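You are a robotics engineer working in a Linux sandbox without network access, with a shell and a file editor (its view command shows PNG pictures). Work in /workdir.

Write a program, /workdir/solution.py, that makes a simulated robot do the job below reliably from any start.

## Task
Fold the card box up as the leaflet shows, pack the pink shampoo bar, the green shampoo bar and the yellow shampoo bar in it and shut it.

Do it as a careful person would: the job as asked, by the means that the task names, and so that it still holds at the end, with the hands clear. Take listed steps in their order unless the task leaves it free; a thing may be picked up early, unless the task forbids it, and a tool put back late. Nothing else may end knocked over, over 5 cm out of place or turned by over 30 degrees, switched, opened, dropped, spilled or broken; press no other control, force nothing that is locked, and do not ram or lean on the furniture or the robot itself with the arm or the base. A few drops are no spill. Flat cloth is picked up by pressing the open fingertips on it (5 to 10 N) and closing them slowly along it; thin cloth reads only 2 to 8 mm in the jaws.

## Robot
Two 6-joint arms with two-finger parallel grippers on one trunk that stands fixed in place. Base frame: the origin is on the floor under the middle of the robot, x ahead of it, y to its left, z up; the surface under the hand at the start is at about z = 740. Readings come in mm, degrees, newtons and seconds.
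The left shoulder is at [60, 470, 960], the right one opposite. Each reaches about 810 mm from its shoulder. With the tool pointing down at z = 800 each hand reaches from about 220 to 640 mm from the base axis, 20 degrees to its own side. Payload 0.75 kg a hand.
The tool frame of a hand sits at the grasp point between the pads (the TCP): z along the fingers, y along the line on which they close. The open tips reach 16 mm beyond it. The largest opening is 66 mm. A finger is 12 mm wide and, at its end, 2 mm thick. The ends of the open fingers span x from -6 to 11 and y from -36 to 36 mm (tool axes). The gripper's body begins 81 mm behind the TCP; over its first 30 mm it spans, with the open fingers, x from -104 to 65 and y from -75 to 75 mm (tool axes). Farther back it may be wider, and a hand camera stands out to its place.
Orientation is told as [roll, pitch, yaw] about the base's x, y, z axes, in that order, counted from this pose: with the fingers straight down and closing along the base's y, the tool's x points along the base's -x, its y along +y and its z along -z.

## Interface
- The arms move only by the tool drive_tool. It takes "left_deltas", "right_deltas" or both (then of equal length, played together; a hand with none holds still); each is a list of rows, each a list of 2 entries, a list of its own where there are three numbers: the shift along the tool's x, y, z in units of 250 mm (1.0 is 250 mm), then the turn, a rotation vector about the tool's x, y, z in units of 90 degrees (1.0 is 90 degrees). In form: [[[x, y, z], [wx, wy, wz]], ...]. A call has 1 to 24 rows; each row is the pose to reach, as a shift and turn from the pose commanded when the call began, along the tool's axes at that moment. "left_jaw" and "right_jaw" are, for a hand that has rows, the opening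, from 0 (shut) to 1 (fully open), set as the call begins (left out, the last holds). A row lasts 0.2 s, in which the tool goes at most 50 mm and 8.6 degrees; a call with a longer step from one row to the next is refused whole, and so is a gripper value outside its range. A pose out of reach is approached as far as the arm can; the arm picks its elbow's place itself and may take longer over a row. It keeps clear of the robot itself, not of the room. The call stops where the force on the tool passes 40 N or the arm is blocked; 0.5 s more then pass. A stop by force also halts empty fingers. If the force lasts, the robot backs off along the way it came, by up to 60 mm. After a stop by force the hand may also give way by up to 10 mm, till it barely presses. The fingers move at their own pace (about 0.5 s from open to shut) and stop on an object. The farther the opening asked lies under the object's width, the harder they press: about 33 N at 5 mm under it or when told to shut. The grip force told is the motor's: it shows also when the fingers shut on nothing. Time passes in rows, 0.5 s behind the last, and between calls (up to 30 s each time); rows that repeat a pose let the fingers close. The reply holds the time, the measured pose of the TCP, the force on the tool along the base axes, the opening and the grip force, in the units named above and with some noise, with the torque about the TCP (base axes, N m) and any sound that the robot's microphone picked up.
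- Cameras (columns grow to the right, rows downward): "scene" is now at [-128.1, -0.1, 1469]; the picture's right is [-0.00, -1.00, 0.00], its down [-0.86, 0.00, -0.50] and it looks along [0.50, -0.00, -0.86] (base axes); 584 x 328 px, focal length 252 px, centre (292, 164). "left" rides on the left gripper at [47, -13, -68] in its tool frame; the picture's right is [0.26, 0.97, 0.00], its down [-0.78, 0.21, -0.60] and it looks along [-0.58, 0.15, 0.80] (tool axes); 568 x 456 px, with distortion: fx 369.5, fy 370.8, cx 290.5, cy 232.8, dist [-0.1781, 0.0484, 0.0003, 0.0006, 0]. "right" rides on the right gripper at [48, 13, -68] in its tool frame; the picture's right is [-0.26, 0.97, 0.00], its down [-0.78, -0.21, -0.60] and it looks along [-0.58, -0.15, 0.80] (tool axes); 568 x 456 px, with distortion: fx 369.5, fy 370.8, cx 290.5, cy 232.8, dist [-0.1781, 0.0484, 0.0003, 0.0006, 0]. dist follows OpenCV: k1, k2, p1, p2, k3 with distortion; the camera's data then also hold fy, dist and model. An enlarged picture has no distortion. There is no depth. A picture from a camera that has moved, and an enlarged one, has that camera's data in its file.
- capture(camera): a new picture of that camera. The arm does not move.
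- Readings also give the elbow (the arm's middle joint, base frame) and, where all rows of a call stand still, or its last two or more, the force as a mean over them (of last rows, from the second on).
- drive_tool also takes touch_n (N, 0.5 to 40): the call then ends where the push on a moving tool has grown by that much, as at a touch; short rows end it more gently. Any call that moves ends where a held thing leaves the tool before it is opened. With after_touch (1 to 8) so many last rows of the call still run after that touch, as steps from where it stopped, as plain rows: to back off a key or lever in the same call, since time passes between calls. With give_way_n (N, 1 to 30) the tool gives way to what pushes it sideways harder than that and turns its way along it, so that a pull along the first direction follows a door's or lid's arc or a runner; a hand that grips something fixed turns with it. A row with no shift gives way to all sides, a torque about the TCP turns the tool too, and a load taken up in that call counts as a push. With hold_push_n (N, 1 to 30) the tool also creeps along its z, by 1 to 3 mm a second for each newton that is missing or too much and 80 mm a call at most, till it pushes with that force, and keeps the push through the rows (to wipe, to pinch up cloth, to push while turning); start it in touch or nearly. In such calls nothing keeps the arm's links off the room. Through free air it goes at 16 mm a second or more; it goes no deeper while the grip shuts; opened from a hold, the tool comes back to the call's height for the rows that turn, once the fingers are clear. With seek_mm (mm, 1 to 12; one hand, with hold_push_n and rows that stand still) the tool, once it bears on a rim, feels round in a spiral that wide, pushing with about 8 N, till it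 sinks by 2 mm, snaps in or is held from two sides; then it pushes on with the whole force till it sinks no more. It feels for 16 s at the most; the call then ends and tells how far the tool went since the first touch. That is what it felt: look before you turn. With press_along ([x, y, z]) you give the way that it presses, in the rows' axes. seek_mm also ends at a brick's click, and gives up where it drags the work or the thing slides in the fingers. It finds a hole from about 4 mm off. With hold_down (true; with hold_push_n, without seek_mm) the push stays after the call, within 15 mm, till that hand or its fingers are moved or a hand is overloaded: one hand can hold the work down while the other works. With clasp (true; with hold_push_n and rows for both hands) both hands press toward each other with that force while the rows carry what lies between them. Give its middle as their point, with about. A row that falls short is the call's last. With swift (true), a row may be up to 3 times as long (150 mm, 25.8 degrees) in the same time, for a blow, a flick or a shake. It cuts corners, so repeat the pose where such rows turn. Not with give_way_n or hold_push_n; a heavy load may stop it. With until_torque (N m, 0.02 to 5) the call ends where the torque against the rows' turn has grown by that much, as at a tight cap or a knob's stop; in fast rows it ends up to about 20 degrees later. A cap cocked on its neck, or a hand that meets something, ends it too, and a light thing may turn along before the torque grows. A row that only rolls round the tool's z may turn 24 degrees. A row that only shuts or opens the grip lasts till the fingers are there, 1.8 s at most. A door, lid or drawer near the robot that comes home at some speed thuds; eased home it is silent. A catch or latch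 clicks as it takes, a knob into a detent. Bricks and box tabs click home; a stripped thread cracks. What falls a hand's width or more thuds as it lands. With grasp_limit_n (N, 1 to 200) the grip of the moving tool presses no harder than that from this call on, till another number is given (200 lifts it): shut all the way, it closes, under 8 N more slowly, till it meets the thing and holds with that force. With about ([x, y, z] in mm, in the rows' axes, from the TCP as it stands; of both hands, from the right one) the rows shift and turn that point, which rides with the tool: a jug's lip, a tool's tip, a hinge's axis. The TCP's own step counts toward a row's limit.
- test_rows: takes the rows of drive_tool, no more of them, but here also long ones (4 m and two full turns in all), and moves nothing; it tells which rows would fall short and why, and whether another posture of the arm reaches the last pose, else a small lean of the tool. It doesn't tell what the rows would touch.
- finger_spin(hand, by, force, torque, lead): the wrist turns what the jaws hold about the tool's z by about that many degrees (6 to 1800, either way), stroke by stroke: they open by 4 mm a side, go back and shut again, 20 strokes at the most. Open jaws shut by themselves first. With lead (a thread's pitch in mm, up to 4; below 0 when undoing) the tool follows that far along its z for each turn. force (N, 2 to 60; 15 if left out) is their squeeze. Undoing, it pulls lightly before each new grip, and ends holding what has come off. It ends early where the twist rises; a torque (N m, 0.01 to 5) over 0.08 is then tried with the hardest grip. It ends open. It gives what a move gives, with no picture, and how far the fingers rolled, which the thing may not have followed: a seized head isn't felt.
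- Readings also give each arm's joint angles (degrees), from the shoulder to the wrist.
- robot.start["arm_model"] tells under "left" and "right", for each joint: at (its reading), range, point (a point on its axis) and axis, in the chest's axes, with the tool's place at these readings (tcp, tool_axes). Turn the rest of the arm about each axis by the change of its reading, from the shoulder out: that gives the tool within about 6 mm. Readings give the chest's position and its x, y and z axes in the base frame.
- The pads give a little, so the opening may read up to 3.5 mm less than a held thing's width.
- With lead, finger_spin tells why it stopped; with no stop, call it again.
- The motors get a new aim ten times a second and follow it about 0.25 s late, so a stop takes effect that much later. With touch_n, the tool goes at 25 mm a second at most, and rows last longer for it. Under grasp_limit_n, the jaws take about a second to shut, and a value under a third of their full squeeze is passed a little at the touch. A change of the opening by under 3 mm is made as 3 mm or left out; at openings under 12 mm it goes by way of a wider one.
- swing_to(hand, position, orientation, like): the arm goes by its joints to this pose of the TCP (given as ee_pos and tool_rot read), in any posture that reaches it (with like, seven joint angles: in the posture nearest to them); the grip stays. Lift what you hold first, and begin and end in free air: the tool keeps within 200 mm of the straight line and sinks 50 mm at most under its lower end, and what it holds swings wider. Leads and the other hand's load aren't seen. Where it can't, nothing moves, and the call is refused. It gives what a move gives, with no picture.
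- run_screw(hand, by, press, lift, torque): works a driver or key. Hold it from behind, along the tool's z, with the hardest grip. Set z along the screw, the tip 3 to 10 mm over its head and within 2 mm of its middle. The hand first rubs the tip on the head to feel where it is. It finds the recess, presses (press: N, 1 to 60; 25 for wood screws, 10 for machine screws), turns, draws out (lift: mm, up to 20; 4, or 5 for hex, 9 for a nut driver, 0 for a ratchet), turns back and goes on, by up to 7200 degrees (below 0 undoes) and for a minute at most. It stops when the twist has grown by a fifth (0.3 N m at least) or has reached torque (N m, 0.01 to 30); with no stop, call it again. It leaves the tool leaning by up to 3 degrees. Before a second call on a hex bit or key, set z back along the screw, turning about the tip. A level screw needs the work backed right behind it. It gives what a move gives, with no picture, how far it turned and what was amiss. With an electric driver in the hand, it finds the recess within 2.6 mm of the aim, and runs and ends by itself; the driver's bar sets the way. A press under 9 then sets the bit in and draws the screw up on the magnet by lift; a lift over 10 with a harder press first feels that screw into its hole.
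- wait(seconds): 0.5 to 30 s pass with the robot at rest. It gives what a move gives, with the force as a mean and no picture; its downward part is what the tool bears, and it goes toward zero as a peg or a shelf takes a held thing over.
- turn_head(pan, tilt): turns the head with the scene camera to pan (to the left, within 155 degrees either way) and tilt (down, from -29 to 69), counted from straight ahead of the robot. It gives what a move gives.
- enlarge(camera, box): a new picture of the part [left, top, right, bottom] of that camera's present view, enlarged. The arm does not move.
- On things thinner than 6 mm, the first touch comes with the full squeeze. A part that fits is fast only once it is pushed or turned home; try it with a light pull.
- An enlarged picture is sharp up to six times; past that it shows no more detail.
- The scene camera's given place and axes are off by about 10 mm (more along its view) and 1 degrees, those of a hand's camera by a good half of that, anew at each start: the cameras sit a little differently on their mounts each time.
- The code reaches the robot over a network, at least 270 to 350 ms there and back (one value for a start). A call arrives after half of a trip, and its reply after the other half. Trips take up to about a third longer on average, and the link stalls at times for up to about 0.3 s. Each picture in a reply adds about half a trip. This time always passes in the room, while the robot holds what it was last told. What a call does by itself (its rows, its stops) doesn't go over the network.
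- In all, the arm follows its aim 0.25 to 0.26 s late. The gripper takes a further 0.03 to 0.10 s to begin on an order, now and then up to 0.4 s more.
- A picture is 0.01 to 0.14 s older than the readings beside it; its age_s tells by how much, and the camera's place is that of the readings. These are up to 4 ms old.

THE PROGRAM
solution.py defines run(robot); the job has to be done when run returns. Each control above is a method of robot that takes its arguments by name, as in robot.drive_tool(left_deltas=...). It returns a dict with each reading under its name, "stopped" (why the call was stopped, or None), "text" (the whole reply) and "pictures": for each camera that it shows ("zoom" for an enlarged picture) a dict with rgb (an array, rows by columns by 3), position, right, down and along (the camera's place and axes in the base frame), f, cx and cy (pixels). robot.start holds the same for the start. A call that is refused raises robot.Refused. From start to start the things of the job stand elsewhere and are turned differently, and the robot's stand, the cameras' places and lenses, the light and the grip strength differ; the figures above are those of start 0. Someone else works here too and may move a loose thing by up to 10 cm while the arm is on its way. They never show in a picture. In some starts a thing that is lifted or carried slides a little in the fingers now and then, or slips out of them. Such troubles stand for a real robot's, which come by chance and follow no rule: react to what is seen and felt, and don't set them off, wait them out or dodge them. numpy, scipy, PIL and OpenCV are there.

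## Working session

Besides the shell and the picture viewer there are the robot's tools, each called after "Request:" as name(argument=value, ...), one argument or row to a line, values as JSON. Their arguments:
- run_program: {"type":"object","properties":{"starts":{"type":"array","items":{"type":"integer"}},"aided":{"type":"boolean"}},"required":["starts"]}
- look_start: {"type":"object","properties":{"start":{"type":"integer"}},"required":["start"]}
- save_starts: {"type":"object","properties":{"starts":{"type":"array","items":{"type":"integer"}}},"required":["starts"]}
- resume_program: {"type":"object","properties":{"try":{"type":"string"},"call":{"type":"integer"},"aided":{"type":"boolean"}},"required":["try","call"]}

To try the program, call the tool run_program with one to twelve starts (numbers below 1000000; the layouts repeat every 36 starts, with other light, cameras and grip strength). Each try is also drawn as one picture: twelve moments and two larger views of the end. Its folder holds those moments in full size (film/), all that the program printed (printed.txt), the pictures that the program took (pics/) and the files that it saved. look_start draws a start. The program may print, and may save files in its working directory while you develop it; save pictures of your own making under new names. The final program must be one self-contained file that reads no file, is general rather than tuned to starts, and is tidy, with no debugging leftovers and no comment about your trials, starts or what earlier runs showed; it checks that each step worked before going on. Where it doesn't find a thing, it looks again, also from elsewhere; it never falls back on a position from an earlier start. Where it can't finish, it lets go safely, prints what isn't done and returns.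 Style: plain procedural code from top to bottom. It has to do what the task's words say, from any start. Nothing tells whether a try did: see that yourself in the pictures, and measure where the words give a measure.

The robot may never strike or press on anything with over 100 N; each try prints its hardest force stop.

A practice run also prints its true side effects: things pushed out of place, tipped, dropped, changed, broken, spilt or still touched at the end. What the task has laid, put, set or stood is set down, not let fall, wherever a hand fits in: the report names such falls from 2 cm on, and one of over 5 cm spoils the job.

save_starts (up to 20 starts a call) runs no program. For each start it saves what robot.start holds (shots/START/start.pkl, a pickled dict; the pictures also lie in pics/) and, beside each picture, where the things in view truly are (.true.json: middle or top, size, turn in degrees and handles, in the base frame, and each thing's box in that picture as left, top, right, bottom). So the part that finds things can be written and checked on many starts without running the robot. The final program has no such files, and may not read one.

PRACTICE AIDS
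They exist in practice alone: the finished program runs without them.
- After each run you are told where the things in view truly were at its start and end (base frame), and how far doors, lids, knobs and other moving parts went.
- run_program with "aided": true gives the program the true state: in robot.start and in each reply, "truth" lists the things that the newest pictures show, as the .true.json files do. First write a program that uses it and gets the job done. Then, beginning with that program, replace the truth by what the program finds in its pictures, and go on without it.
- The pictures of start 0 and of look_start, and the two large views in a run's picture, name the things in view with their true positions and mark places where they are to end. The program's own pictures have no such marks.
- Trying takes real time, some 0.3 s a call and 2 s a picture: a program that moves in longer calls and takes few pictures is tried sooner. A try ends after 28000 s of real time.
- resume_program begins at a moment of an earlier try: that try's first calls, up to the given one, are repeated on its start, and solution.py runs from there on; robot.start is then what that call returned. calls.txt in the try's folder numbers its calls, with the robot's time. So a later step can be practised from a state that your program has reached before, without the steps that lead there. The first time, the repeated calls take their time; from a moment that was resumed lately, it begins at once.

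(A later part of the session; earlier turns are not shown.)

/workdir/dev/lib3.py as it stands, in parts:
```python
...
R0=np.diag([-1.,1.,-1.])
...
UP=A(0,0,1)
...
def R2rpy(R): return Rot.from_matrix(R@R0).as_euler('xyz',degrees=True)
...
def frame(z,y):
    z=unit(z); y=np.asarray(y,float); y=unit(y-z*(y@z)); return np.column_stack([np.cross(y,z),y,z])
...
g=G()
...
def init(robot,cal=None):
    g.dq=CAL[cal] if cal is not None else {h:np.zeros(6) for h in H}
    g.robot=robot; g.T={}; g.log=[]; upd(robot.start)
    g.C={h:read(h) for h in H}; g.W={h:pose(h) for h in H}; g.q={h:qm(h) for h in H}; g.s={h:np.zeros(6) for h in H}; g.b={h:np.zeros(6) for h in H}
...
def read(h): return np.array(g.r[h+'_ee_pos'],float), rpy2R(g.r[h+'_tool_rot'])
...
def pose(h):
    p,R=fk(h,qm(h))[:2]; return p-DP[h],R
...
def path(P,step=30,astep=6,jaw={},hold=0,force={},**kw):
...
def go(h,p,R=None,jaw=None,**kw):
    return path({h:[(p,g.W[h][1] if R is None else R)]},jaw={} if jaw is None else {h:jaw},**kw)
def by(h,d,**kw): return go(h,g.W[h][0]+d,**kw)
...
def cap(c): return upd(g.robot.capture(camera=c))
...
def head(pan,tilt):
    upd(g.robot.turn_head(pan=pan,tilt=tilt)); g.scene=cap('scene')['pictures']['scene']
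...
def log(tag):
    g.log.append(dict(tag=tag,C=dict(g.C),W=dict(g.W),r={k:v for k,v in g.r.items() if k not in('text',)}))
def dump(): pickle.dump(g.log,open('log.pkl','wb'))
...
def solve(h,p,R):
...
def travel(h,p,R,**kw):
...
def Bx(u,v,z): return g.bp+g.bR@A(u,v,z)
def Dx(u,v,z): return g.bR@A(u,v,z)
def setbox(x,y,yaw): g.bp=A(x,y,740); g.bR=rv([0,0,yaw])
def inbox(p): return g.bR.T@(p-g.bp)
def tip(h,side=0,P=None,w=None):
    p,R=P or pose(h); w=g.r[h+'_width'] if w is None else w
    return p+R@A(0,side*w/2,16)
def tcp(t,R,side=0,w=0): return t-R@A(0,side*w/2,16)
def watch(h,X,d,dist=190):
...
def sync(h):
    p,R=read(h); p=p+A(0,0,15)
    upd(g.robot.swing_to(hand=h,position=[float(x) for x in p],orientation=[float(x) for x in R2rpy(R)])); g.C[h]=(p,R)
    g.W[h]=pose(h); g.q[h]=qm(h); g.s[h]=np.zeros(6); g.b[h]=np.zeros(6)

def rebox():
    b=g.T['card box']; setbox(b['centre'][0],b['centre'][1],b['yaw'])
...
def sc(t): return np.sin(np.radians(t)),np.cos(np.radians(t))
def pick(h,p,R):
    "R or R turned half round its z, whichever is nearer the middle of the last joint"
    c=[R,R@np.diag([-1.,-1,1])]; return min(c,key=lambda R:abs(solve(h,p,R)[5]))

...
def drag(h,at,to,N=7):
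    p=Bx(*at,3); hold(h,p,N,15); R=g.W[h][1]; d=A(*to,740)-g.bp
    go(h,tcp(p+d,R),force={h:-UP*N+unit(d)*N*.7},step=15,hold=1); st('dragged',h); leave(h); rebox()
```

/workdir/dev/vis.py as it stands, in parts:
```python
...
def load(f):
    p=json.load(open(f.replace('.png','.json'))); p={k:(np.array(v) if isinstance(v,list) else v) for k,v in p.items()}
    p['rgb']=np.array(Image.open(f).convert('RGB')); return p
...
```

View /workdir/m.png

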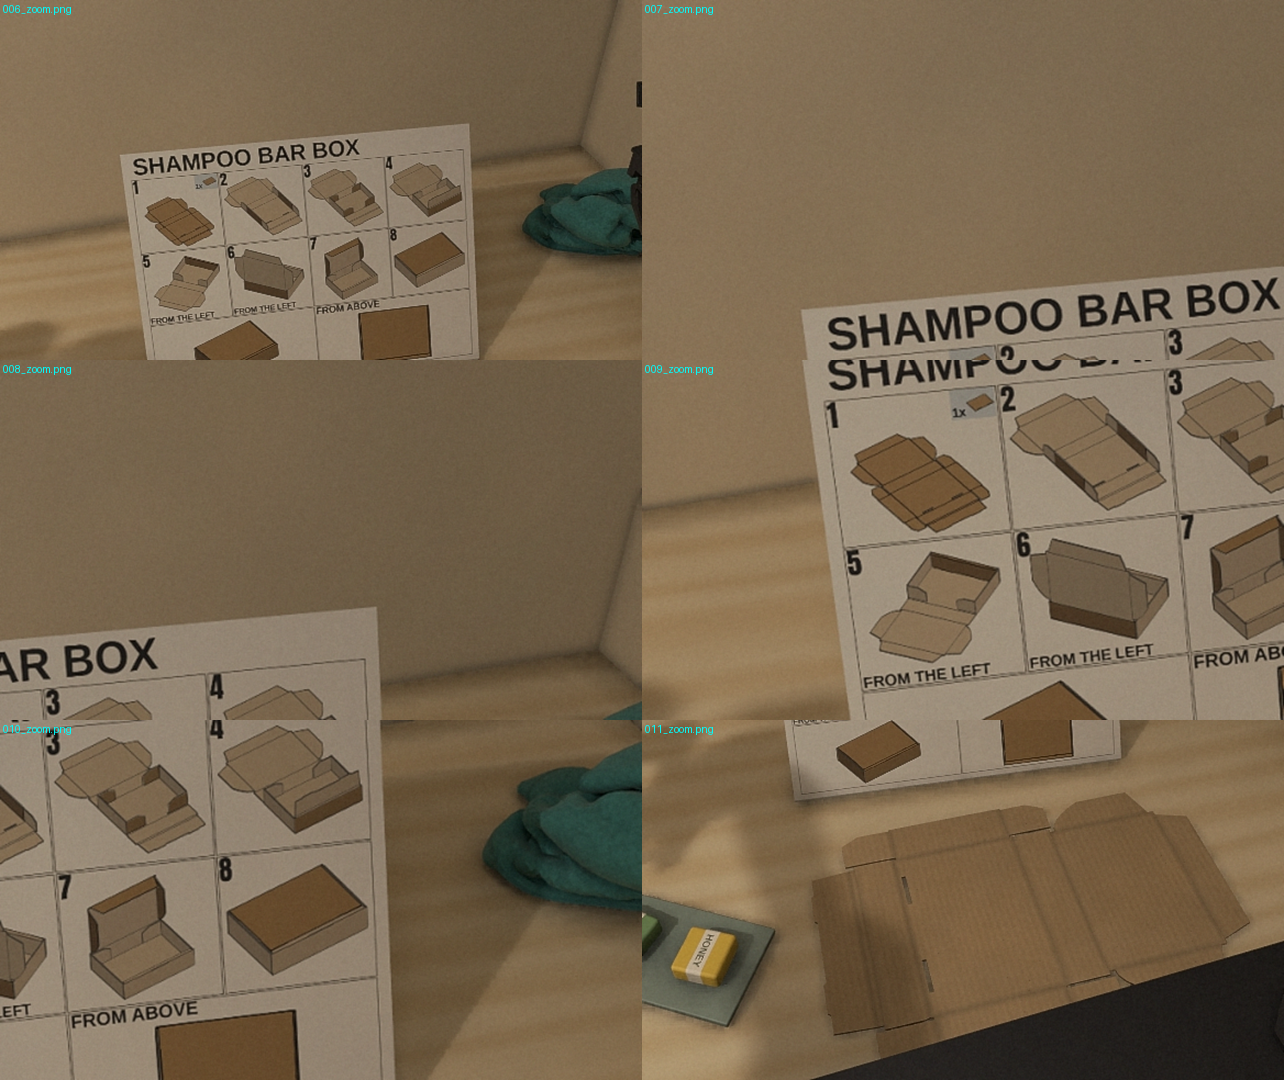

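```bash
cd /workdir; cat > t.py <<'E'
import sys,pickle; sys.path.insert(0,'dev')
from lib3 import *
L=pickle.load(open('runs/026_start8/log.pkl','rb'))
for a in L[-7:]:
    r=a['r']; print(r['t'],'W',a['W']['left'][0],R2rpy(a['W']['left'][1]),'C',a['C']['left'][0],'read',r['left_ee_pos'],r['left_tool_rot'],r['left_joint angles'],r['left_contact_force'],r['stopped'])
    print('   ',solve('left',*a['W']['left']))
E
python3 t.py; cat dev/e7.py; cat dev/e9.py; tail -5 runs/026_start8/calls.txt | cut -c1-300
```

```text
125.3 W [ 414.6 -100.7  755.1] [  41.     0.  -148.1] C [407.4 -87.2 719.2] read [415.7, -101.1, 751.9] [41.0, 2.5, -150.3] [58.3, 59.1, 0.0, 63.2, -2.0, 16.6, -91.4] [-1.8, 4.6, 19.9] None
    [ 58.1  58.6  63.6   0.   16.8 -90. ]
127.0 W [ 414.6 -100.7  755.1] [  41.     0.  -148.1] C [407.4 -87.2 719.2] read [415.7, -101.1, 751.9] [41.0, 2.5, -150.3] [58.3, 59.1, 0.0, 63.2, -2.0, 16.6, -91.4] [-1.5, 2.3, 19.9] None
    [ 58.1  58.6  63.6   0.   16.8 -90. ]
130.9 W [ 414.6 -100.7  755.1] [  41.     0.  -148.1] C [407.4 -87.2 719.2] read [415.8, -101.1, 751.9] [41.0, 2.5, -150.3] [58.2, 59.1, 0.0, 63.2, -2.0, 16.6, -91.4] [-1.4, 2.2, 19.1] None
    [ 58.1  58.6  63.6   0.   16.8 -90. ]
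133.7 W [ 414.6 -100.7  755.1] [  41.     0.  -148.1] C [407.4 -87.2 719.2] read [415.8, -101.2, 751.9] [41.0, 2.5, -150.3] [58.3, 59.1, 0.0, 63.1, -2.0, 16.6, -91.4] [-1.1, 3.7, 19.7] None
    [ 58.1  58.6  63.6   0.   16.8 -90. ]
135.5 W [ 417.6 -101.5  824.9] [  41.     0.  -148.1] C [ 422.8 -107.1  853.4] read [414.9, -98.3, 813.4] [39.4, 2.6, -150.6] [58.1, 52.0, 0.0, 63.8, -1.1, 24.8, -92.6] [-0.9, 1.9, -6.6] None
    [ 57.9  51.1  63.8   0.4  24.1 -90.5]
137.5 W [439.8 259.1 968.6] [  4.8 -12.8 -50. ] C [440.9 263.4 979.3] read [438.8, -32.3, 813.8] [31.0, -4.2, -134.7] [53.3, 46.7, 0.0, 70.7, -1.7, 31.4, -79.1] [-6.5, 8.3, 1.9] stopped in row 6 (left hand): the force on the tool passed its limit at 40 N (the readings are from after the stop); the commanded pose is now the measured one
    [ 29.    7.8  98.9   0.1  59.6 -20.5]
141.8 W [439.4 -33.2 816.5] [  31.    -6.5 -132.3] C [438.8 -32.3 813.8] read [431.0, -40.2, 811.4] [31.2, -4.5, -135.7] [54.2, 47.1, 0.0, 70.4, -1.2, 31.1, -79.4] [-4.7, 5.6, 1.4] None
    [ 53.   46.5  70.7  -0.   31.2 -77.5]
def st(tag,h='left'):
    b=g.T['card box']
    print(tag,'w%.1f f%.0f'%(g.r[h+'_width'],g.r[h+'_finger_force']),inbox(tip(h,1))[::2],inbox(tip(h,-1))[::2],'F',np.round(g.r[h+'_contact_force'][2]),b['centre'][:2],g.T['right side']['now'])
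def rebox():
    b=g.T['card box']; setbox(b['centre'][0],b['centre'][1],b['yaw'])
def run(robot):
    init(robot,8); setbox(400.3,9.2,171.6)
    try:
        sync('left'); sync('right')
        h='left'
        travel('right',[330,-400,1000],R0)
        head(0,60)
        watch('right',Bx(120,0,10),Dx(-.15,1,.55),230)
        s=-1
        def P(u,tilt,w,z):
            R=frame(Dx(np.sin(np.radians(tilt)),0,-np.cos(np.radians(tilt))),s*Dx(1,0,0)); return tcp(Bx(u,0,z),R,-s,w),R
        travel(h,*P(80,-2.6,66,80)); cap('right')
        for k in range(4):
            lim,zz,t0=12,-15,-1.5
            rebox(); a=g.T['right side']['now']
            if a>55: break
            go(h,*P(80,t0,66,50),jaw=66); go(h,*P(80,t0,66,8))
            go(h,*P(80,t0,66,zz),hold=1,step=10); st('down')
            go(h,*P(80,t0,63,zz),jaw=0,hold=7,grasp_limit_n=lim); st('close')
            for t in (2,6,10,14,18,22,26):
                go(h,*P(80,t,g.r[h+'_width'],zz),hold=1,astep=2); st('t%d'%t)
                if g.r[h+'_finger_force']<2 or g.r[h+'_width']<30: break
            cap('right')
            go(h,*P(80,t,g.r[h+'_width'],3),jaw=66,grasp_limit_n=200)
            by(h,A(0,0,45)); st('up')
        cap('right')
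    finally: dump()
def drag(h,at,to):
    p=Bx(*at,3); R=lean(p*A(1,1,0)-A(60,470*(1 if h=='left' else -1),0),15); R=pick(h,p,R)
    travel(h,tcp(p+UP*60,R),R,jaw={h:0}); go(h,tcp(p+UP*5,R)); go(h,tcp(p,R),force={h:-UP*15},hold=1); st('pressed',h)
    d=A(*to,740)-g.bp
    go(h,tcp(p+d,R),force={h:-UP*15},step=15,hold=1); st('dragged',h)
    go(h,tip(h)-16*R[:,2]+UP*60)
def side(h,sg,name):
    rebox()
    s=1 if (pick(h,Bx(sg*100,0,20),frame(-UP,Dx(sg,0,0)))[:,1]@Dx(sg,0,0))>0 else -1
    RR=lambda t:frame(Dx(sg*sc(t)[0],0,-sc(t)[1]),s*Dx(sg,0,0))
    def P(u,t,w,z): return tcp(Bx(sg*u,0,z),RR(t),-s,w),RR(t)
    F={h:-UP*24}
    travel(h,*P(81,-1.5,66,70),jaw={h:66}); go(h,*P(81,-1.5,66,8)); go(h,*P(81,-1.5,66,2.5),force=F,hold=2); st('down',h,name)
    go(h,*P(81,-1.5,62,2.5),jaw=0,hold=7,force=F,grasp_limit_n=12); st('close',h,name)
    for t in (10,20,30,38):
        go(h,*P(81,t,g.r[h+'_width'],2.5),force=F,hold=1,astep=2); st('t%d'%t,h,name)
        if g.r[h+'_finger_force']<2 or g.r[h+'_width']<30: break
    cap('left')
    go(h,*P(81,t,g.r[h+'_width'],9)); go(h,*P(78,t,66,12),jaw=66,grasp_limit_n=200)
    go(h,*P(78,0,66,55)); st('up',h,name); cap('left')
    def Q(th,r,t): return tcp(Bx(sg*(96.5+r*sc(th)[1]),0,1.5+r*sc(th)[0]),RR(t)),RR(t)
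    rebox(); a=g.T[name]['now']; zt=max(6,45*sc(a)[0]-20); u=(96.5+45*sc(a)[1]+96.5+(zt-4)/np.tan(np.radians(a)))/2
    go(h,tcp(Bx(sg*u,0,55),RR(0)),RR(0),jaw=50); go(h,tcp(Bx(sg*u,0,zt),RR(0))); st('straddle',h,name)
    grip(h,0,4); st('shut',h,name); cap('left')
    dep=45*sc(a)[0]-zt
    go(h,*Q(90,45-dep,0),step=4,hold=2); st('risen',h,name); cap('left')
    path({h:[Q(90+t,45-dep,t) for t in range(5,25,5)]},hold=1); st('tilted',h,name)
    grip(h,40); go(h,*Q(90,70,0)); st('free',h,name); cap('left')
    rebox(); a=g.T[name]['now']; zt=45*sc(a)[0]-24; u=(96.5+45*sc(a)[1]+96.5+(zt-2)/np.tan(np.radians(a)))/2
    go(h,tcp(Bx(sg*u,0,55),RR(0)),RR(0),jaw=50); go(h,tcp(Bx(sg*u,0,zt),RR(0))); st('straddle',h,name)
    go(h,*Q(90,21,0),jaw=0,step=4,hold=2); st('risen',h,name)
    path({h:[Q(90+t,21,t) for t in range(5,50,5)]},hold=1); st('tilted',h,name); cap('left')
    path({h:[Q(90+t,21,t) for t in range(40,-5,-5)]},hold=1); st('back',h,name)
    grip(h,40); go(h,*Q(90,70,0)); st('free',h,name); cap('left')
def twist(h,at,az,deg,N=15):
    rebox(); p=Bx(*at,3); R=pick(h,p,frame(-UP,Dx(sc(az)[1],sc(az)[0],0))); F={h:-UP*N}
    travel(h,tcp(p+UP*40,R),R,jaw={h:66}); go(h,tcp(p+UP*5,R)); go(h,tcp(p,R),force=F,hold=1); st('pressed',h)
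    c=Bx(0,40,3)
    path({h:[(tcp(c+rv([0,0,a])@(p-c),rv([0,0,a])@R),rv([0,0,a])@R) for a in np.linspace(0,deg,8)]},force=F,hold=1); st('twisted %d'%deg,h)
    go(h,pose(h)[0]+UP*50)
def run(robot):
    init(robot,8); setbox(400.3,9.2,171.6)
    try:
        sync('left'); sync('right')
        travel('left',[330,400,1000],R0)
        head(-15,55)
        drag('right',(0,40),(385,-215)); rebox()
        twist('right',(0,0),0,20)
        twist('right',(0,68),0,-20)
        twist('right',(-55,62),0,20)
        twist('right',(-119,20),90,-20)
        twist('right',(-119,20),90,(180-g.T['card box']['yaw']+180)%360-180)
        rebox(); drag('right',(0,0),(390,-200)); rebox()
        watch('left',Bx(0,0,10),Dx(0,-1,.5),330)
        side('right',1,'right side')
        rebox(); drag('right',(0,0),(340,-200)); rebox()
        side('right',-1,'left side')
    finally: dump()
65 133.7 s drive_tool
66 135.5 s drive_tool
67 137.5 s drive_tool
68 141.8 s drive_tool
69 142.2 s enlarge
```

```bash
cd /workdir
cat > dev/p.py <<'E'
def now(n): return g.T[n]['now']
def rep(tag,h,*names):
    b=g.T['card box']
    print('%-8s w%.1f f%.0f'%(tag,g.r[h+'_width'],g.r[h+'_finger_force']),inbox(tip(h,1)),inbox(tip(h,-1)),'F',np.round(g.r[h+'_contact_force']),b['centre'][:2],b['yaw'],b['tilt'],[now(n) for n in names])
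def width(h): return g.r[h+'_width']
class Crease:
    def __init__(s,h,o,n):
        s.h=h; s.o=Bx(*o,0); s.n=Dx(*n,0); R=pick(h,s.o+UP*30,frame(-UP,s.n)); s.s=1 if R[:,1]@s.n>0 else -1
    def R(s,t): return frame(s.n*sc(t)[0]-UP*sc(t)[1],s.s*s.n)
    def X(s,x,z): return s.o+s.n*x+UP*z
    def inner(s,x,z,t,w): return tcp(s.X(x,z),s.R(t),-s.s,w),s.R(t)
    def outer(s,x,z,t,w): return tcp(s.X(x,z),s.R(t),s.s,w),s.R(t)
    def state(s):
        R=pose(s.h)[1]; a=tip(s.h,-s.s)-s.o; b=tip(s.h,s.s)-s.o
        return np.round([a@s.n,a[2],b@s.n,b[2],np.degrees(np.arctan2(R[:,2]@s.n,-R[2,2]))],1)
    def rep(s,tag,*names):
        b=g.T['card box']
        print('%-7s w%.1f f%.0f'%(tag,width(s.h),g.r[s.h+'_finger_force']),s.state(),'F',np.round(g.r[s.h+'_contact_force']),b['centre'][:2],b['yaw'],b['tilt'],[now(n) for n in names])
def peel(h,o,n,L,names,N=17,top=45):
    rebox(); c=Crease(h,o,n); d=60-L; F={h:-UP*N}
    travel(h,*c.outer(L+6,75,-7,66),jaw={h:66}); go(h,*c.outer(L+6,6,-7,66),hold=1); c.rep('above',*names)
    go(h,*c.outer(L+6,0,-7,66),force=F,hold=2); a=c.state(); c.rep('outer',*names)
    go(h,*c.inner(-d,3,2,66),force=F,hold=2,astep=3); b=c.state(); c.rep('inner',*names)
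    t0=np.degrees(np.arcsin((a[3]-b[1])/66))-(a[4]+7+b[4]-2)/2; z=b[1]; print('t0',t0)
    go(h,*c.inner(-d,z,t0,66),force=F,hold=2,astep=2); c.rep('both',*names)
    go(h,*c.inner(-d,z,t0,61),jaw=0,hold=7,force=F,grasp_limit_n=12); c.rep('close',*names)
    for t in (5,15,30,top):
        go(h,*c.inner(-d,z,t,width(h)),force=F,astep=1); c.rep('t%d'%t,*names)
        if g.r[h+'_finger_force']<2 or width(h)<30: break
    go(h,*c.inner(-d,z+6,t,66),jaw=66,grasp_limit_n=200,hold=1)
    path({h:[c.inner(-d,30,t,66),c.inner(-d,60,0,66)]}); c.rep('free',*names)
def curl(h,o,n,L,th,names,N=17,top=45,lim=15):
    rebox(); c=Crease(h,o,n); d=min(22,60-L*sc(th)[1]); F={h:-UP*N}
    travel(h,*c.inner(-d,60,1,66),jaw={h:66}); go(h,*c.inner(-d,8,1,66)); go(h,*c.inner(-d,3,1,66),force=F,hold=1); c.rep('down',*names)
    go(h,*c.inner(-d,3,1,60),jaw=0,hold=6,force=F,grasp_limit_n=lim); c.rep('close',*names)
    for t in (12,24,35,top):
        go(h,*c.inner(-d,3,t,width(h)),force=F,astep=1.5); c.rep('t%d'%t,*names)
    go(h,*c.inner(-d,3,top,width(h)),jaw=0,force=F,grasp_limit_n=200,hold=4); c.rep('hard',*names)
    cap('left')
    go(h,*c.inner(-d,3,0,width(h)),force={h:-UP*8},astep=5); c.rep('back',*names)
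    w=width(h); go(h,*c.inner(-d,8,0,w+10),jaw=66,hold=2); by(h,UP*55); c.rep('free',*names)
def over(h,o,n,L,th,names,top=172,wait=0):
    rebox(); c=Crease(h,o,n); t=40
    def Q(a,f=0,k=0):
        s,co=sc(a); x=L*co+1.5*s+10*sc(t)[0]; z=1.5+L*s-1.5*co-10*sc(t)[1]
        return (*c.outer(x,z,t,66),c.n*(-f*co-k*s)+UP*(-f*s+k*co))
    p,R,_=Q(th); travel(h,p+UP*45,R,jaw={h:66}); go(h,p+UP*6,R); c.rep('above',*names)
    path({h:[Q(th,7)]},hold=1); c.rep('on',*names)
    path({h:[Q(a,7,(a-th)*.08) for a in np.linspace(th,115,8)]}); c.rep('115',*names)
E
cat > dev/e12.py <<'E'
def run(robot):
    init(robot,8); setbox(400.3,9.2,171.6)
    try:
        sync('left'); sync('right')
        travel('left',[330,400,1000],R0)
        head(-15,55)
        drag('right',(0,20),(372,-200))
        watch('left',Bx(-60,0,10),Dx(0,-1,.5),400)
        h='right'
        for sg,nm in ((-1,'left side'),(1,'right side')):
            peel(h,(sg*96.5,0),(sg,0),45,[nm])
            if now(nm)>8: curl(h,(sg*96.5,0),(sg,0),45,now(nm),[nm])
    finally: dump()
E
cat dev/lib3.py dev/p.py dev/e12.py > solution.py
```

```text
(no output)
```

Request:
run_program(
  starts=[8],
  aided=true,
)

```text
start 8: the program ran to its end; ended at 105 s after 48 calls; force stops 0; side effects: none; picture: runs/027_start8/film.png
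truly, at the start (base frame, mm): card box middle [400.0, 9.0, 741.0], turned 172.0 degrees; shampoo bar middle [300.0, 353.0, 759.0], turned -102.0 degrees; card box inside top [400.0, 7.0, 743.0], turned 172.0 degrees; shampoo bar middle [386.0, 325.0, 759.0], turned -116.0 degrees; shampoo bar middle [471.0, 297.0, 759.0], turned -105.0 degrees; card box right side middle [282.0, 26.0, 741.0], turned to 0.0 degrees (shut 90.0, open 0.0); card box right back ear middle [269.0, -66.0, 741.0], turned to 0.0 degrees (shut 90.0, open 0.0); card box right front ear middle [297.0, 122.0, 741.0], turned to -0.0 degrees (shut 90.0, open 0.0); drying board middle [386.0, 325.0, 744.0], turned -108.0 degrees; card box back wall middle [387.0, -84.0, 741.0], turned to -0.0 degrees (shut 90.0, open 0.0); card box front wall middle [414.0, 102.0, 741.0], turned to -0.0 degrees (shut 90.0, open 0.0); card box right lid wing middle [265.0, -159.0, 741.0], turned to 0.0 degrees (shut 90.0, open 0.0); card box wall top middle [418.0, 128.0, 741.0], turned to -0.0 degrees (shut 90.0, open 0.0); card box inner wall middle [422.0, 153.0, 741.0], turned to 0.0 degrees (shut 90.0, open 0.0); card box lid middle [374.0, -172.0, 741.0], turned to 0.0 degrees (shut 90.0, open 0.0); card box left side middle [518.0, -8.0, 741.0], turned to 0.0 degrees (shut 90.0, open 0.0)
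truly, at the end (base frame, mm): card box middle [316.0, -193.0, 741.0], turned 178.0 degrees; shampoo bar middle [300.0, 353.0, 759.0], turned -102.0 degrees; card box inside top [316.0, -195.0, 743.0], turned 178.0 degrees; shampoo bar middle [386.0, 325.0, 759.0], turned -116.0 degrees; shampoo bar middle [471.0, 297.0, 759.0], turned -105.0 degrees; card box right side middle [197.0, -189.0, 742.0], turned to 0.3 degrees (shut 90.0, open 0.0); card box right front ear middle [201.0, -92.0, 742.0], turned to 0.3 degrees (shut 90.0, open 0.0); card box right back ear middle [194.0, -282.0, 742.0], turned to 0.3 degrees (shut 90.0, open 0.0); card box front wall middle [320.0, -99.0, 742.0], turned to 0.6 degrees (shut 90.0, open 0.0); card box wall top middle [321.0, -73.0, 742.0], turned to -0.1 degrees (shut 90.0, open 0.0); card box back wall middle [313.0, -287.0, 741.0], turned to 0.0 degrees (shut 90.0, open 0.0); card box left front ear middle [437.0, -101.0, 750.0], turned to 0.1 degrees (shut 90.0, open 0.0); card box inner wall middle [322.0, -48.0, 742.0], turned to -0.0 degrees (shut 90.0, open 0.0); box leaflet middle [729.0, 24.0, 873.0], turned -105.0 degrees; card box right lid wing middle [200.0, -375.0, 742.0], turned to -0.0 degrees (shut 90.0, open 0.0); card box left side middle [434.0, -198.0, 750.0], turned to 21.5 degrees (shut 90.0, open 0.0)
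truly, parts that move: card box right side turns from 90 (shut) to 0 (open) degrees: 0 at the start, 0 to 0.3 on the way, 0.3 at the end; card box right back ear turns from 90 (shut) to 0 (open) degrees: 0 at the start, 0 to 0.3 on the way, 0.3 at the end; card box right front ear turns from 90 (shut) to 0 (open) degrees: -0 at the start, -0 to 0.3 on the way, 0.3 at the end; card box back wall turns from 90 (shut) to 0 (open) degrees: -0 at the start, -0 to 0.2 on the way, 0 at the end; card box front wall turns from 90 (shut) to 0 (open) degrees: -0 at the start, -0 to 0.7 on the way, 0.6 at the end; card box right lid wing turns from 90 (shut) to 0 (open) degrees: 0 at the start, 0 to 0 on the way, -0 at the end; card box wall top turns from 90 (shut) to 0 (open) degrees: -0 at the start, -0.1 to -0 on the way, -0.1 at the end; card box inner wall turns from 90 (shut) to 0 (open) degrees: 0 at the start, 0 to 0 on the way, -0 at the end
.0 f0 [-14.6  12.3  50.9   4.2  -7.1] F [-4. -1.  2.] [379.0, -184.0] 171.0 0 [0.4]
outer   w65.0 f0 [-13.3   8.8  51.3   1.1  -6.9] F [-4. -1. 26.] [379.0, -184.0] 171.0 0 [0.4]
inner   w65.8 f0 [-14.8   3.7  51.    5.5   1.5] F [ 6.  4. 16.] [379.0, -184.0] 171.0 0 [0.4]
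t0 -2.0576906677241578
both    w65.8 f0 [-14.7   3.6  51.1   0.9  -2.4] F [-10.  -6.  23.] [379.0, -184.0] 171.0 0 [0.4]
close   w58.3 f9 [-12.5   3.5  45.8   1.2  -2.3] F [ 6.  4. 16.] [381.0, -184.0] 170.0 0 [0.4]
t5      w57.8 f9 [-12.9   3.9  44.6   8.9   5. ] F [ 9.  4. 14.] [381.0, -184.0] 170.0 0 [10.2]
t15     w56.9 f10 [-13.3   3.8  41.7  18.6  15.1] F [ 7.  4. 15.] [381.0, -184.0] 170.0 0 [23.4]
t30     w43.4 f4 [-5.5  4.5 32.1 26.1 29.9] F [5. 1. 6.] [376.0, -184.0] 170.0 0 [33.8]
t45     w0.0 f0 [-3.9  3.7 -3.9  3.7 43.4] F [ 4.  3. 10.] [375.0, -186.0] 169.0 0 [12.7]
free    w66.0 f0 [-14.4  60.8  51.6  61.    0.2] F [-9. -6.  1.] [366.0, -184.0] 170.0 0 [12.6]
down    w65.5 f0 [-16.1   3.3  49.4   4.5   1. ] F [-4. -4. 26.] [366.0, -184.0] 170.0 0 [12.6]
close   w58.0 f13 [-16.3   3.3  41.7   4.2   0.8] F [ 4.  1. 21.] [366.0, -184.0] 170.0 0 [12.6]
t12     w42.0 f16 [-7.   3.9 34.2 12.3 11.6] F [ 8.  4. 14.] [359.0, -185.0] 170.0 0 [22.6]
t24     w41.7 f14 [-9.2  4.1 28.8 21.1 24.2] F [10.  4. 12.] [358.0, -184.0] 169.0 0 [35.4]
t35     w41.4 f13 [-10.6   4.3  23.2  28.2  35.2] F [ 6.  3. 15.] [357.0, -184.0] 169.0 0 [46.7]
t45     w41.4 f13 [-11.1   4.3  18.1  33.7  45.2] F [ 2. -0. 25.] [357.0, -184.0] 169.0 0 [56.7]
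hard    w39.1 f33 [-10.1   5.8  17.3  33.8  45.6] F [ 1. -2. 26.] [357.0, -184.0] 169.0 0 [57.8]
back    w21.1 f33 [ 8.  11.7 29.1 12.4  2. ] F [ 2. -3. 17.] [355.0, -181.0] 170.0 0 [22.1]
free    w66.0 f0 [-31.9  63.3  34.1  63.2  -0. ] F [-0. -0. -5.] [316.0, -193.0] 178.0 0 [21.5]
above   w65.8 f0 [-29.8  84.1  35.5  76.1  -7. ] F [ 4.  6. -2.] [316.0, -193.0] 178.0 0 [0.3]
outer   w65.8 f0 [-29.8  84.2  35.5  76.2  -7. ] F [ 5.  7. -1.] [316.0, -193.0] 178.0 0 [0.3]
inner   w66.0 f0 [-29.2  85.   36.8  87.1   1.8] F [-4. -6.  1.] [316.0, -193.0] 178.0 0 [0.3]
t0 -7.562255660766064
both    w66.0 f0 [-27.8 163.8  37.6 154.8  -7.9] F [ 1. -1. -4.] [316.0, -193.0] 178.0 0 [0.3]
close   w33.1 f0 [-14.7 166.3  18.  161.6  -8.2] F [-0.  2. -2.] [316.0, -193.0] 178.0 0 [0.3]
t5      w0.0 f26 [-10.7 167.  -10.7 167.    4.7] F [-4. -5. -2.] [316.0, -193.0] 178.0 0 [0.3]
free    w66.0 f0 [-31.7 152.7  34.3 151.8  -0.8] F [ 1.  1. -3.] [316.0, -193.0] 178.0 0 [0.3]
```

```bash
cd /workdir; python3 - <<'E'
s=open('dev/p.py').read()
i=s.index('def peel'); j=s.index('def over')
s=s[:i]+'''def peel(h,o,n,L,names,N=23,top=45,lim=8):
    rebox(); c=Crease(h,o,n); d=60-L; F={h:-UP*N}; F1={h:-UP*10}
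    travel(h,*c.outer(L+6,75,-7,66),jaw={h:66}); go(h,*c.outer(L+6,6,-7,66),hold=1)
    go(h,*c.outer(L+6,0,-7,66),force=F1,hold=2); a=c.state(); c.rep('outer',*names)
    go(h,*c.inner(-d,3,2,66),force=F1,hold=2,astep=3); b=c.state(); c.rep('inner',*names)
    t0=np.degrees(np.arcsin((a[3]-b[1])/66))-(a[4]+7+b[4]-2)/2; z=b[1]; assert z<8
    go(h,*c.inner(-d,z,t0,66),force={h:-UP*14},hold=2,astep=2); c.rep('both',*names)
    go(h,*c.inner(-d,z,t0,61),jaw=0,hold=9,force={h:-UP*14},grasp_limit_n=lim); c.rep('close',*names)
    for t in (5,15,25,35,top):
        go(h,*c.inner(-d,z,t,width(h)),force=F,astep=1.2); c.rep('t%d'%t,*names)
        if g.r[h+'_finger_force']<2 or width(h)<30: break
    w=width(h)+5; go(h,*c.inner(-d,z+2,t,w),jaw=w,grasp_limit_n=200,hold=1)
    path({h:[c.inner(-d,30,t,w),c.inner(-d,60,0,w)]}); c.rep('free',*names)
def curl(h,o,n,L,th,names,N=23,top=45,lim=10):
    rebox(); c=Crease(h,o,n); d=min(22,60-L*sc(th)[1]); F={h:-UP*N}
    travel(h,*c.inner(-d,60,1,66),jaw={h:66}); go(h,*c.inner(-d,8,1,66)); go(h,*c.inner(-d,3,1,66),force={h:-UP*17},hold=1); c.rep('down',*names)
    go(h,*c.inner(-d,3,1,60),jaw=0,hold=6,force=F,grasp_limit_n=lim); c.rep('close',*names)
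    for t in (12,24,35,top):
        go(h,*c.inner(-d,3,t,width(h)),force=F,astep=1.5); c.rep('t%d'%t,*names)
    for lim in (14,18,24):
        go(h,*c.inner(-d,3,top,width(h)),jaw=0,force=F,grasp_limit_n=lim,hold=4); c.rep('hard',*names)
    cap('left')
    w=width(h)+6; go(h,*c.inner(-d,5,top,w),jaw=w,grasp_limit_n=200,hold=1); c.rep('loose',*names)
    go(h,pose(h)[0]-pose(h)[1][:,2]*60); c.rep('free',*names)
'''+s[j:]
open('dev/p.py','w').write(s)
E
cat > dev/e12.py <<'E'
def run(robot):
    init(robot,8); setbox(400.3,9.2,171.6)
    try:
        sync('left'); sync('right')
        travel('left',[330,400,1000],R0)
        head(-15,55)
        drag('right',(0,20),(372,-200))
        watch('left',Bx(-60,0,10),Dx(0,-1,.5),400)
        h='right'
        for sg,nm in ((-1,'left side'),(1,'right side')):
            if sg>0: rebox(); drag('right',(0,0),(390,-200))
            peel(h,(sg*96.5,0),(sg,0),45,[nm])
            if now(nm)>8: curl(h,(sg*96.5,0),(sg,0),45,now(nm),[nm])
    finally: dump()
E
cat dev/lib3.py dev/p.py dev/e12.py > solution.py
```

```text
(no output)
```

Request:
run_program(
  starts=[8],
  aided=true,
)

```text
start 8: the program crashed; ended at 102 s after 47 calls; force stops 2, the hardest at 46 N; side effects: bar box left side is still touched; picture: runs/028_start8/film.png
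truly, at the start (base frame, mm): card box middle [400.0, 9.0, 741.0], turned 172.0 degrees; shampoo bar middle [300.0, 353.0, 759.0], turned -102.0 degrees; card box inside top [400.0, 7.0, 743.0], turned 172.0 degrees; shampoo bar middle [386.0, 325.0, 759.0], turned -116.0 degrees; shampoo bar middle [471.0, 297.0, 759.0], turned -105.0 degrees; card box right side middle [282.0, 26.0, 741.0], turned to 0.0 degrees (shut 90.0, open 0.0); card box right back ear middle [269.0, -66.0, 741.0], turned to 0.0 degrees (shut 90.0, open 0.0); card box right front ear middle [297.0, 122.0, 741.0], turned to -0.0 degrees (shut 90.0, open 0.0); drying board middle [386.0, 325.0, 744.0], turned -108.0 degrees; card box back wall middle [387.0, -84.0, 741.0], turned to -0.0 degrees (shut 90.0, open 0.0); card box front wall middle [414.0, 102.0, 741.0], turned to -0.0 degrees (shut 90.0, open 0.0); card box right lid wing middle [265.0, -159.0, 741.0], turned to 0.0 degrees (shut 90.0, open 0.0); card box wall top middle [418.0, 128.0, 741.0], turned to -0.0 degrees (shut 90.0, open 0.0); card box inner wall middle [422.0, 153.0, 741.0], turned to 0.0 degrees (shut 90.0, open 0.0); card box lid middle [374.0, -172.0, 741.0], turned to 0.0 degrees (shut 90.0, open 0.0); card box left side middle [518.0, -8.0, 741.0], turned to 0.0 degrees (shut 90.0, open 0.0)
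truly, at the end (base frame, mm): card box middle [477.0, -110.0, 788.0], turned 44.0 degrees; shampoo bar middle [300.0, 353.0, 759.0], turned -102.0 degrees; card box inside top [476.0, -108.0, 789.0], turned 44.0 degrees; shampoo bar middle [386.0, 325.0, 759.0], turned -116.0 degrees; shampoo bar middle [471.0, 297.0, 759.0], turned -105.0 degrees; card box left side middle [406.0, -179.0, 841.0], turned to 49.5 degrees (shut 90.0, open 0.0); card box left back ear middle [341.0, -111.0, 841.0], turned to -0.6 degrees (shut 90.0, open 0.0); card box left front ear middle [473.0, -248.0, 841.0], turned to 1.1 degrees (shut 90.0, open 0.0); card box right back ear middle [493.0, 36.0, 749.0], turned to 1.2 degrees (shut 90.0, open 0.0); card box right lid wing middle [422.0, 95.0, 751.0], turned to 1.3 degrees (shut 90.0, open 0.0); card box front wall middle [542.0, -178.0, 788.0], turned to 1.1 degrees (shut 90.0, open 0.0); card box back wall middle [412.0, -42.0, 788.0], turned to -0.9 degrees (shut 90.0, open 0.0); card box wall top middle [560.0, -196.0, 788.0], turned to 1.4 degrees (shut 90.0, open 0.0); card box lid middle [350.0, 22.0, 786.0], turned to -0.1 degrees (shut 90.0, open 0.0); card box left lid wing middle [274.0, -47.0, 823.0], turned to 1.2 degrees (shut 90.0, open 0.0); card box right side middle [558.0, -32.0, 749.0], turned to 1.2 degrees (shut 90.0, open 0.0)
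truly, parts that move: card box right side turns from 90 (shut) to 0 (open) degrees: 0 at the start, -0.2 to 1.3 on the way, 1.2 at the end; card box right back ear turns from 90 (shut) to 0 (open) degrees: 0 at the start, 0 to 1.3 on the way, 1.2 at the end; card box right front ear turns from 90 (shut) to 0 (open) degrees: -0 at the start, -0 to 0.4 on the way, 0.3 at the end; card box back wall turns from 90 (shut) to 0 (open) degrees: -0 at the start, -7.1 to 0.9 on the way, -0.9 at the end; card box front wall turns from 90 (shut) to 0 (open) degrees: -0 at the start, -0.3 to 2.3 on the way, 1.1 at the end; card box right lid wing turns from 90 (shut) to 0 (open) degrees: 0 at the start, 0 to 1.4 on the way, 1.3 at the end; card box wall top turns from 90 (shut) to 0 (open) degrees: -0 at the start, -0 to 2.8 on the way, 1.4 at the end; card box inner wall turns from 90 (shut) to 0 (open) degrees: 0 at the start, 0 to 2.3 on the way, 2.2 at the end
0 [27.8]
t12     w41.5 f9 [-21.4   3.6  19.3  11.9  11.6] F [ 3.  2. 25.] [399.0, -188.0] 172.0 0 [41.7]
t24     w40.0 f9 [-21.6   3.9  15.1  19.8  23.5] F [ 2.  1. 26.] [399.0, -187.0] 172.0 0 [55.4]
t35     w36.1 f9 [-17.5   4.4  12.1  25.1  35. ] F [ 3.  3. 23.] [399.0, -187.0] 172.0 0 [64.9]
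t45     w35.9 f8 [-18.3   4.4   7.1  29.8  45. ] F [-1. -1. 32.] [399.0, -187.0] 172.0 0 [75.4]
hard    w35.5 f12 [-18.2   4.5   6.8  29.8  45.4] F [ 1. -1. 32.] [399.0, -187.0] 172.0 0 [75.8]
hard    w35.2 f15 [-18.    4.6   6.6  29.7  45.6] F [-3. -4. 33.] [399.0, -187.0] 172.0 0 [76.1]
hard    w35.1 f19 [-18.1   4.6   6.6  29.7  45.5] F [-1. -3. 33.] [399.0, -187.0] 172.0 0 [76.2]
loose   w41.4 f0 [-19.8   4.1   9.3  33.5  45.3] F [ 4.  4. -5.] [398.0, -187.0] 172.0 0 [63.4]
free    w41.1 f0 [-61.9  46.7 -32.7  75.6  44.8] F [ 5.  5. -5.] [358.0, -181.0] 172.0 10 [53.0]
STOP stopped in row 2 (right hand): the force on the tool passed its limit at 40 N (the readings are from after the stop); the commanded pose is now the measured one
STOP stopped in row 3 (right hand): the force on the tool passed its limit at 46 N (the readings are from after the stop); the commanded pose is now the measured one
dragged w1.9 f32 [-39.8  -4.8  29.1] [-38.8  -3.4  28.3] F [-13.  -2.  31.] [478.0, -103.0, 748.0] 45.0 4 []
Traceback (most recent call last):
  File "solution.py", line 269, in run
    peel(h,(sg*96.5,0),(sg,0),45,[nm])
    ~~~~^^^^^^^^^^^^^^^^^^^^^^^^^^^^^^
  File "solution.py", line 227, in peel
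    rebox(); c=Crease(h,o,n); d=60-L; F={h:-UP*N}; F1={h:-UP*10}
               ~~~~~~^^^^^^^
  File "solution.py", line 215, in __init__
    s.h=h; s.o=Bx(*o,0); s.n=Dx(*n,0); R=pick(h,s.o+UP*30,frame(-UP,s.n)); s.s=1 if R[:,1]@s.n>0 else -1
                                         ~~~~^^^^^^^^^^^^^^^^^^^^^^^^^^^^
  File "solution.py", line 194, in pick
    c=[R,R@np.diag([-1.,-1,1])]; return min(c,key=lambda R:abs(solve(h,p,R)[5]))
                                        ~~~^^^^^^^^^^^^^^^^^^^^^^^^^^^^^^^^^^^^^
  File "solution.py", line 194, in <lambda>
    c=[R,R@np.diag([-1.,-1,1])]; return min(c,key=lambda R:abs(solve(h,p,R)[5]))
                                                               ~~~~~~~~~~~~^^^
TypeError: 'NoneType' object is not subscriptable
```

```bash
cd /workdir; head -22 $(ls -d runs/* | tail -1)/printed.txt
```

```text
dragged w0.0 f26 [ -0.9 233.4   3.2] [ -0.9 233.4   3.2] F [5. 7. 3.] [381.0, -178.0, 741.0] 170.0 0 []
outer   w65.2 f0 [-13.4   8.9  51.3   1.2  -6.8] F [-1. -0. 17.] [380.0, -180.0] 170.0 0 [0.3]
inner   w65.8 f0 [-15.1   3.7  50.7   5.7   1.7] F [8. 4. 8.] [380.0, -180.0] 170.0 0 [0.3]
both    w66.0 f0 [-15.1   3.7  50.9   1.1  -2.2] F [-5. -3. 19.] [380.0, -180.0] 170.0 0 [0.3]
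close   w58.9 f6 [-13.6   3.4  45.3   1.1  -2.2] F [ 7.  6. 13.] [382.0, -180.0] 170.0 0 [0.5]
t5      w58.3 f9 [-13.6   3.5  44.4   8.4   4.8] F [ 8.  5. 19.] [382.0, -180.0] 170.0 0 [10.0]
t15     w57.4 f6 [-14.1   3.7  41.5  18.3  14.7] F [ 7.  4. 22.] [382.0, -180.0] 170.0 0 [23.2]
t25     w55.8 f6 [-14.3   3.8  36.4  27.1  24.7] F [ 5.  4. 23.] [382.0, -180.0] 170.0 0 [36.3]
t35     w52.6 f6 [-13.5   4.3  29.7  34.3  34.7] F [ 7.  4. 17.] [382.0, -180.0] 170.0 0 [48.6]
t45     w49.6 f7 [-11.8   3.7  23.3  38.8  45. ] F [ 4.  2. 27.] [382.0, -180.0] 170.0 0 [59.0]
free    w54.8 f0 [-16.   60.8  38.8  60.8  -0. ] F [-9. -6.  1.] [415.0, -186.0] 171.0 59 [27.1]
down    w65.7 f0 [-21.4   3.7  44.3   4.6   0.8] F [-2. -2. 27.] [399.0, -188.0] 172.0 0 [27.8]
close   w46.0 f4 [-20.9   3.5  25.1   3.2  -0.4] F [-2.  0. 30.] [399.0, -188.0] 172.0 0 [27.8]
t12     w41.5 f9 [-21.4   3.6  19.3  11.9  11.6] F [ 3.  2. 25.] [399.0, -188.0] 172.0 0 [41.7]
t24     w40.0 f9 [-21.6   3.9  15.1  19.8  23.5] F [ 2.  1. 26.] [399.0, -187.0] 172.0 0 [55.4]
t35     w36.1 f9 [-17.5   4.4  12.1  25.1  35. ] F [ 3.  3. 23.] [399.0, -187.0] 172.0 0 [64.9]
t45     w35.9 f8 [-18.3   4.4   7.1  29.8  45. ] F [-1. -1. 32.] [399.0, -187.0] 172.0 0 [75.4]
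hard    w35.5 f12 [-18.2   4.5   6.8  29.8  45.4] F [ 1. -1. 32.] [399.0, -187.0] 172.0 0 [75.8]
hard    w35.2 f15 [-18.    4.6   6.6  29.7  45.6] F [-3. -4. 33.] [399.0, -187.0] 172.0 0 [76.1]
hard    w35.1 f19 [-18.1   4.6   6.6  29.7  45.5] F [-1. -3. 33.] [399.0, -187.0] 172.0 0 [76.2]
loose   w41.4 f0 [-19.8   4.1   9.3  33.5  45.3] F [ 4.  4. -5.] [398.0, -187.0] 172.0 0 [63.4]
free    w41.1 f0 [-61.9  46.7 -32.7  75.6  44.8] F [ 5.  5. -5.] [358.0, -181.0] 172.0 10 [53.0]
```

```bash
cd /workdir; python3 - <<'E'
s=open('dev/p.py').read()
s=s.replace('''    w=width(h)+5; go(h,*c.inner(-d,z+2,t,w),jaw=w,grasp_limit_n=200,hold=1)
    path({h:[c.inner(-d,30,t,w),c.inner(-d,60,0,w)]}); c.rep('free',*names)
''','''    let(c,d,t,names)
def let(c,d,t,names):
    h=c.h; go(h,*c.inner(-d,4,t,66),jaw=66,grasp_limit_n=200,hold=1,force={h:-UP*8},step=15); c.rep('open',*names)
    path({h:[c.inner(-d,30,t,66),c.inner(-d,65,0,66)]}); c.rep('free',*names)
''')
s=s.replace('''    w=width(h)+6; go(h,*c.inner(-d,5,top,w),jaw=w,grasp_limit_n=200,hold=1); c.rep('loose',*names)
    go(h,pose(h)[0]-pose(h)[1][:,2]*60); c.rep('free',*names)
''','''    let(c,d,top,names)
''')
s=s.replace("for lim in (14,18,24):","for lim in (14,18,24,24,24):")
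open('dev/p.py','w').write(s)
E
cat dev/lib3.py dev/p.py dev/e12.py > solution.py
```

```text
(no output)
```

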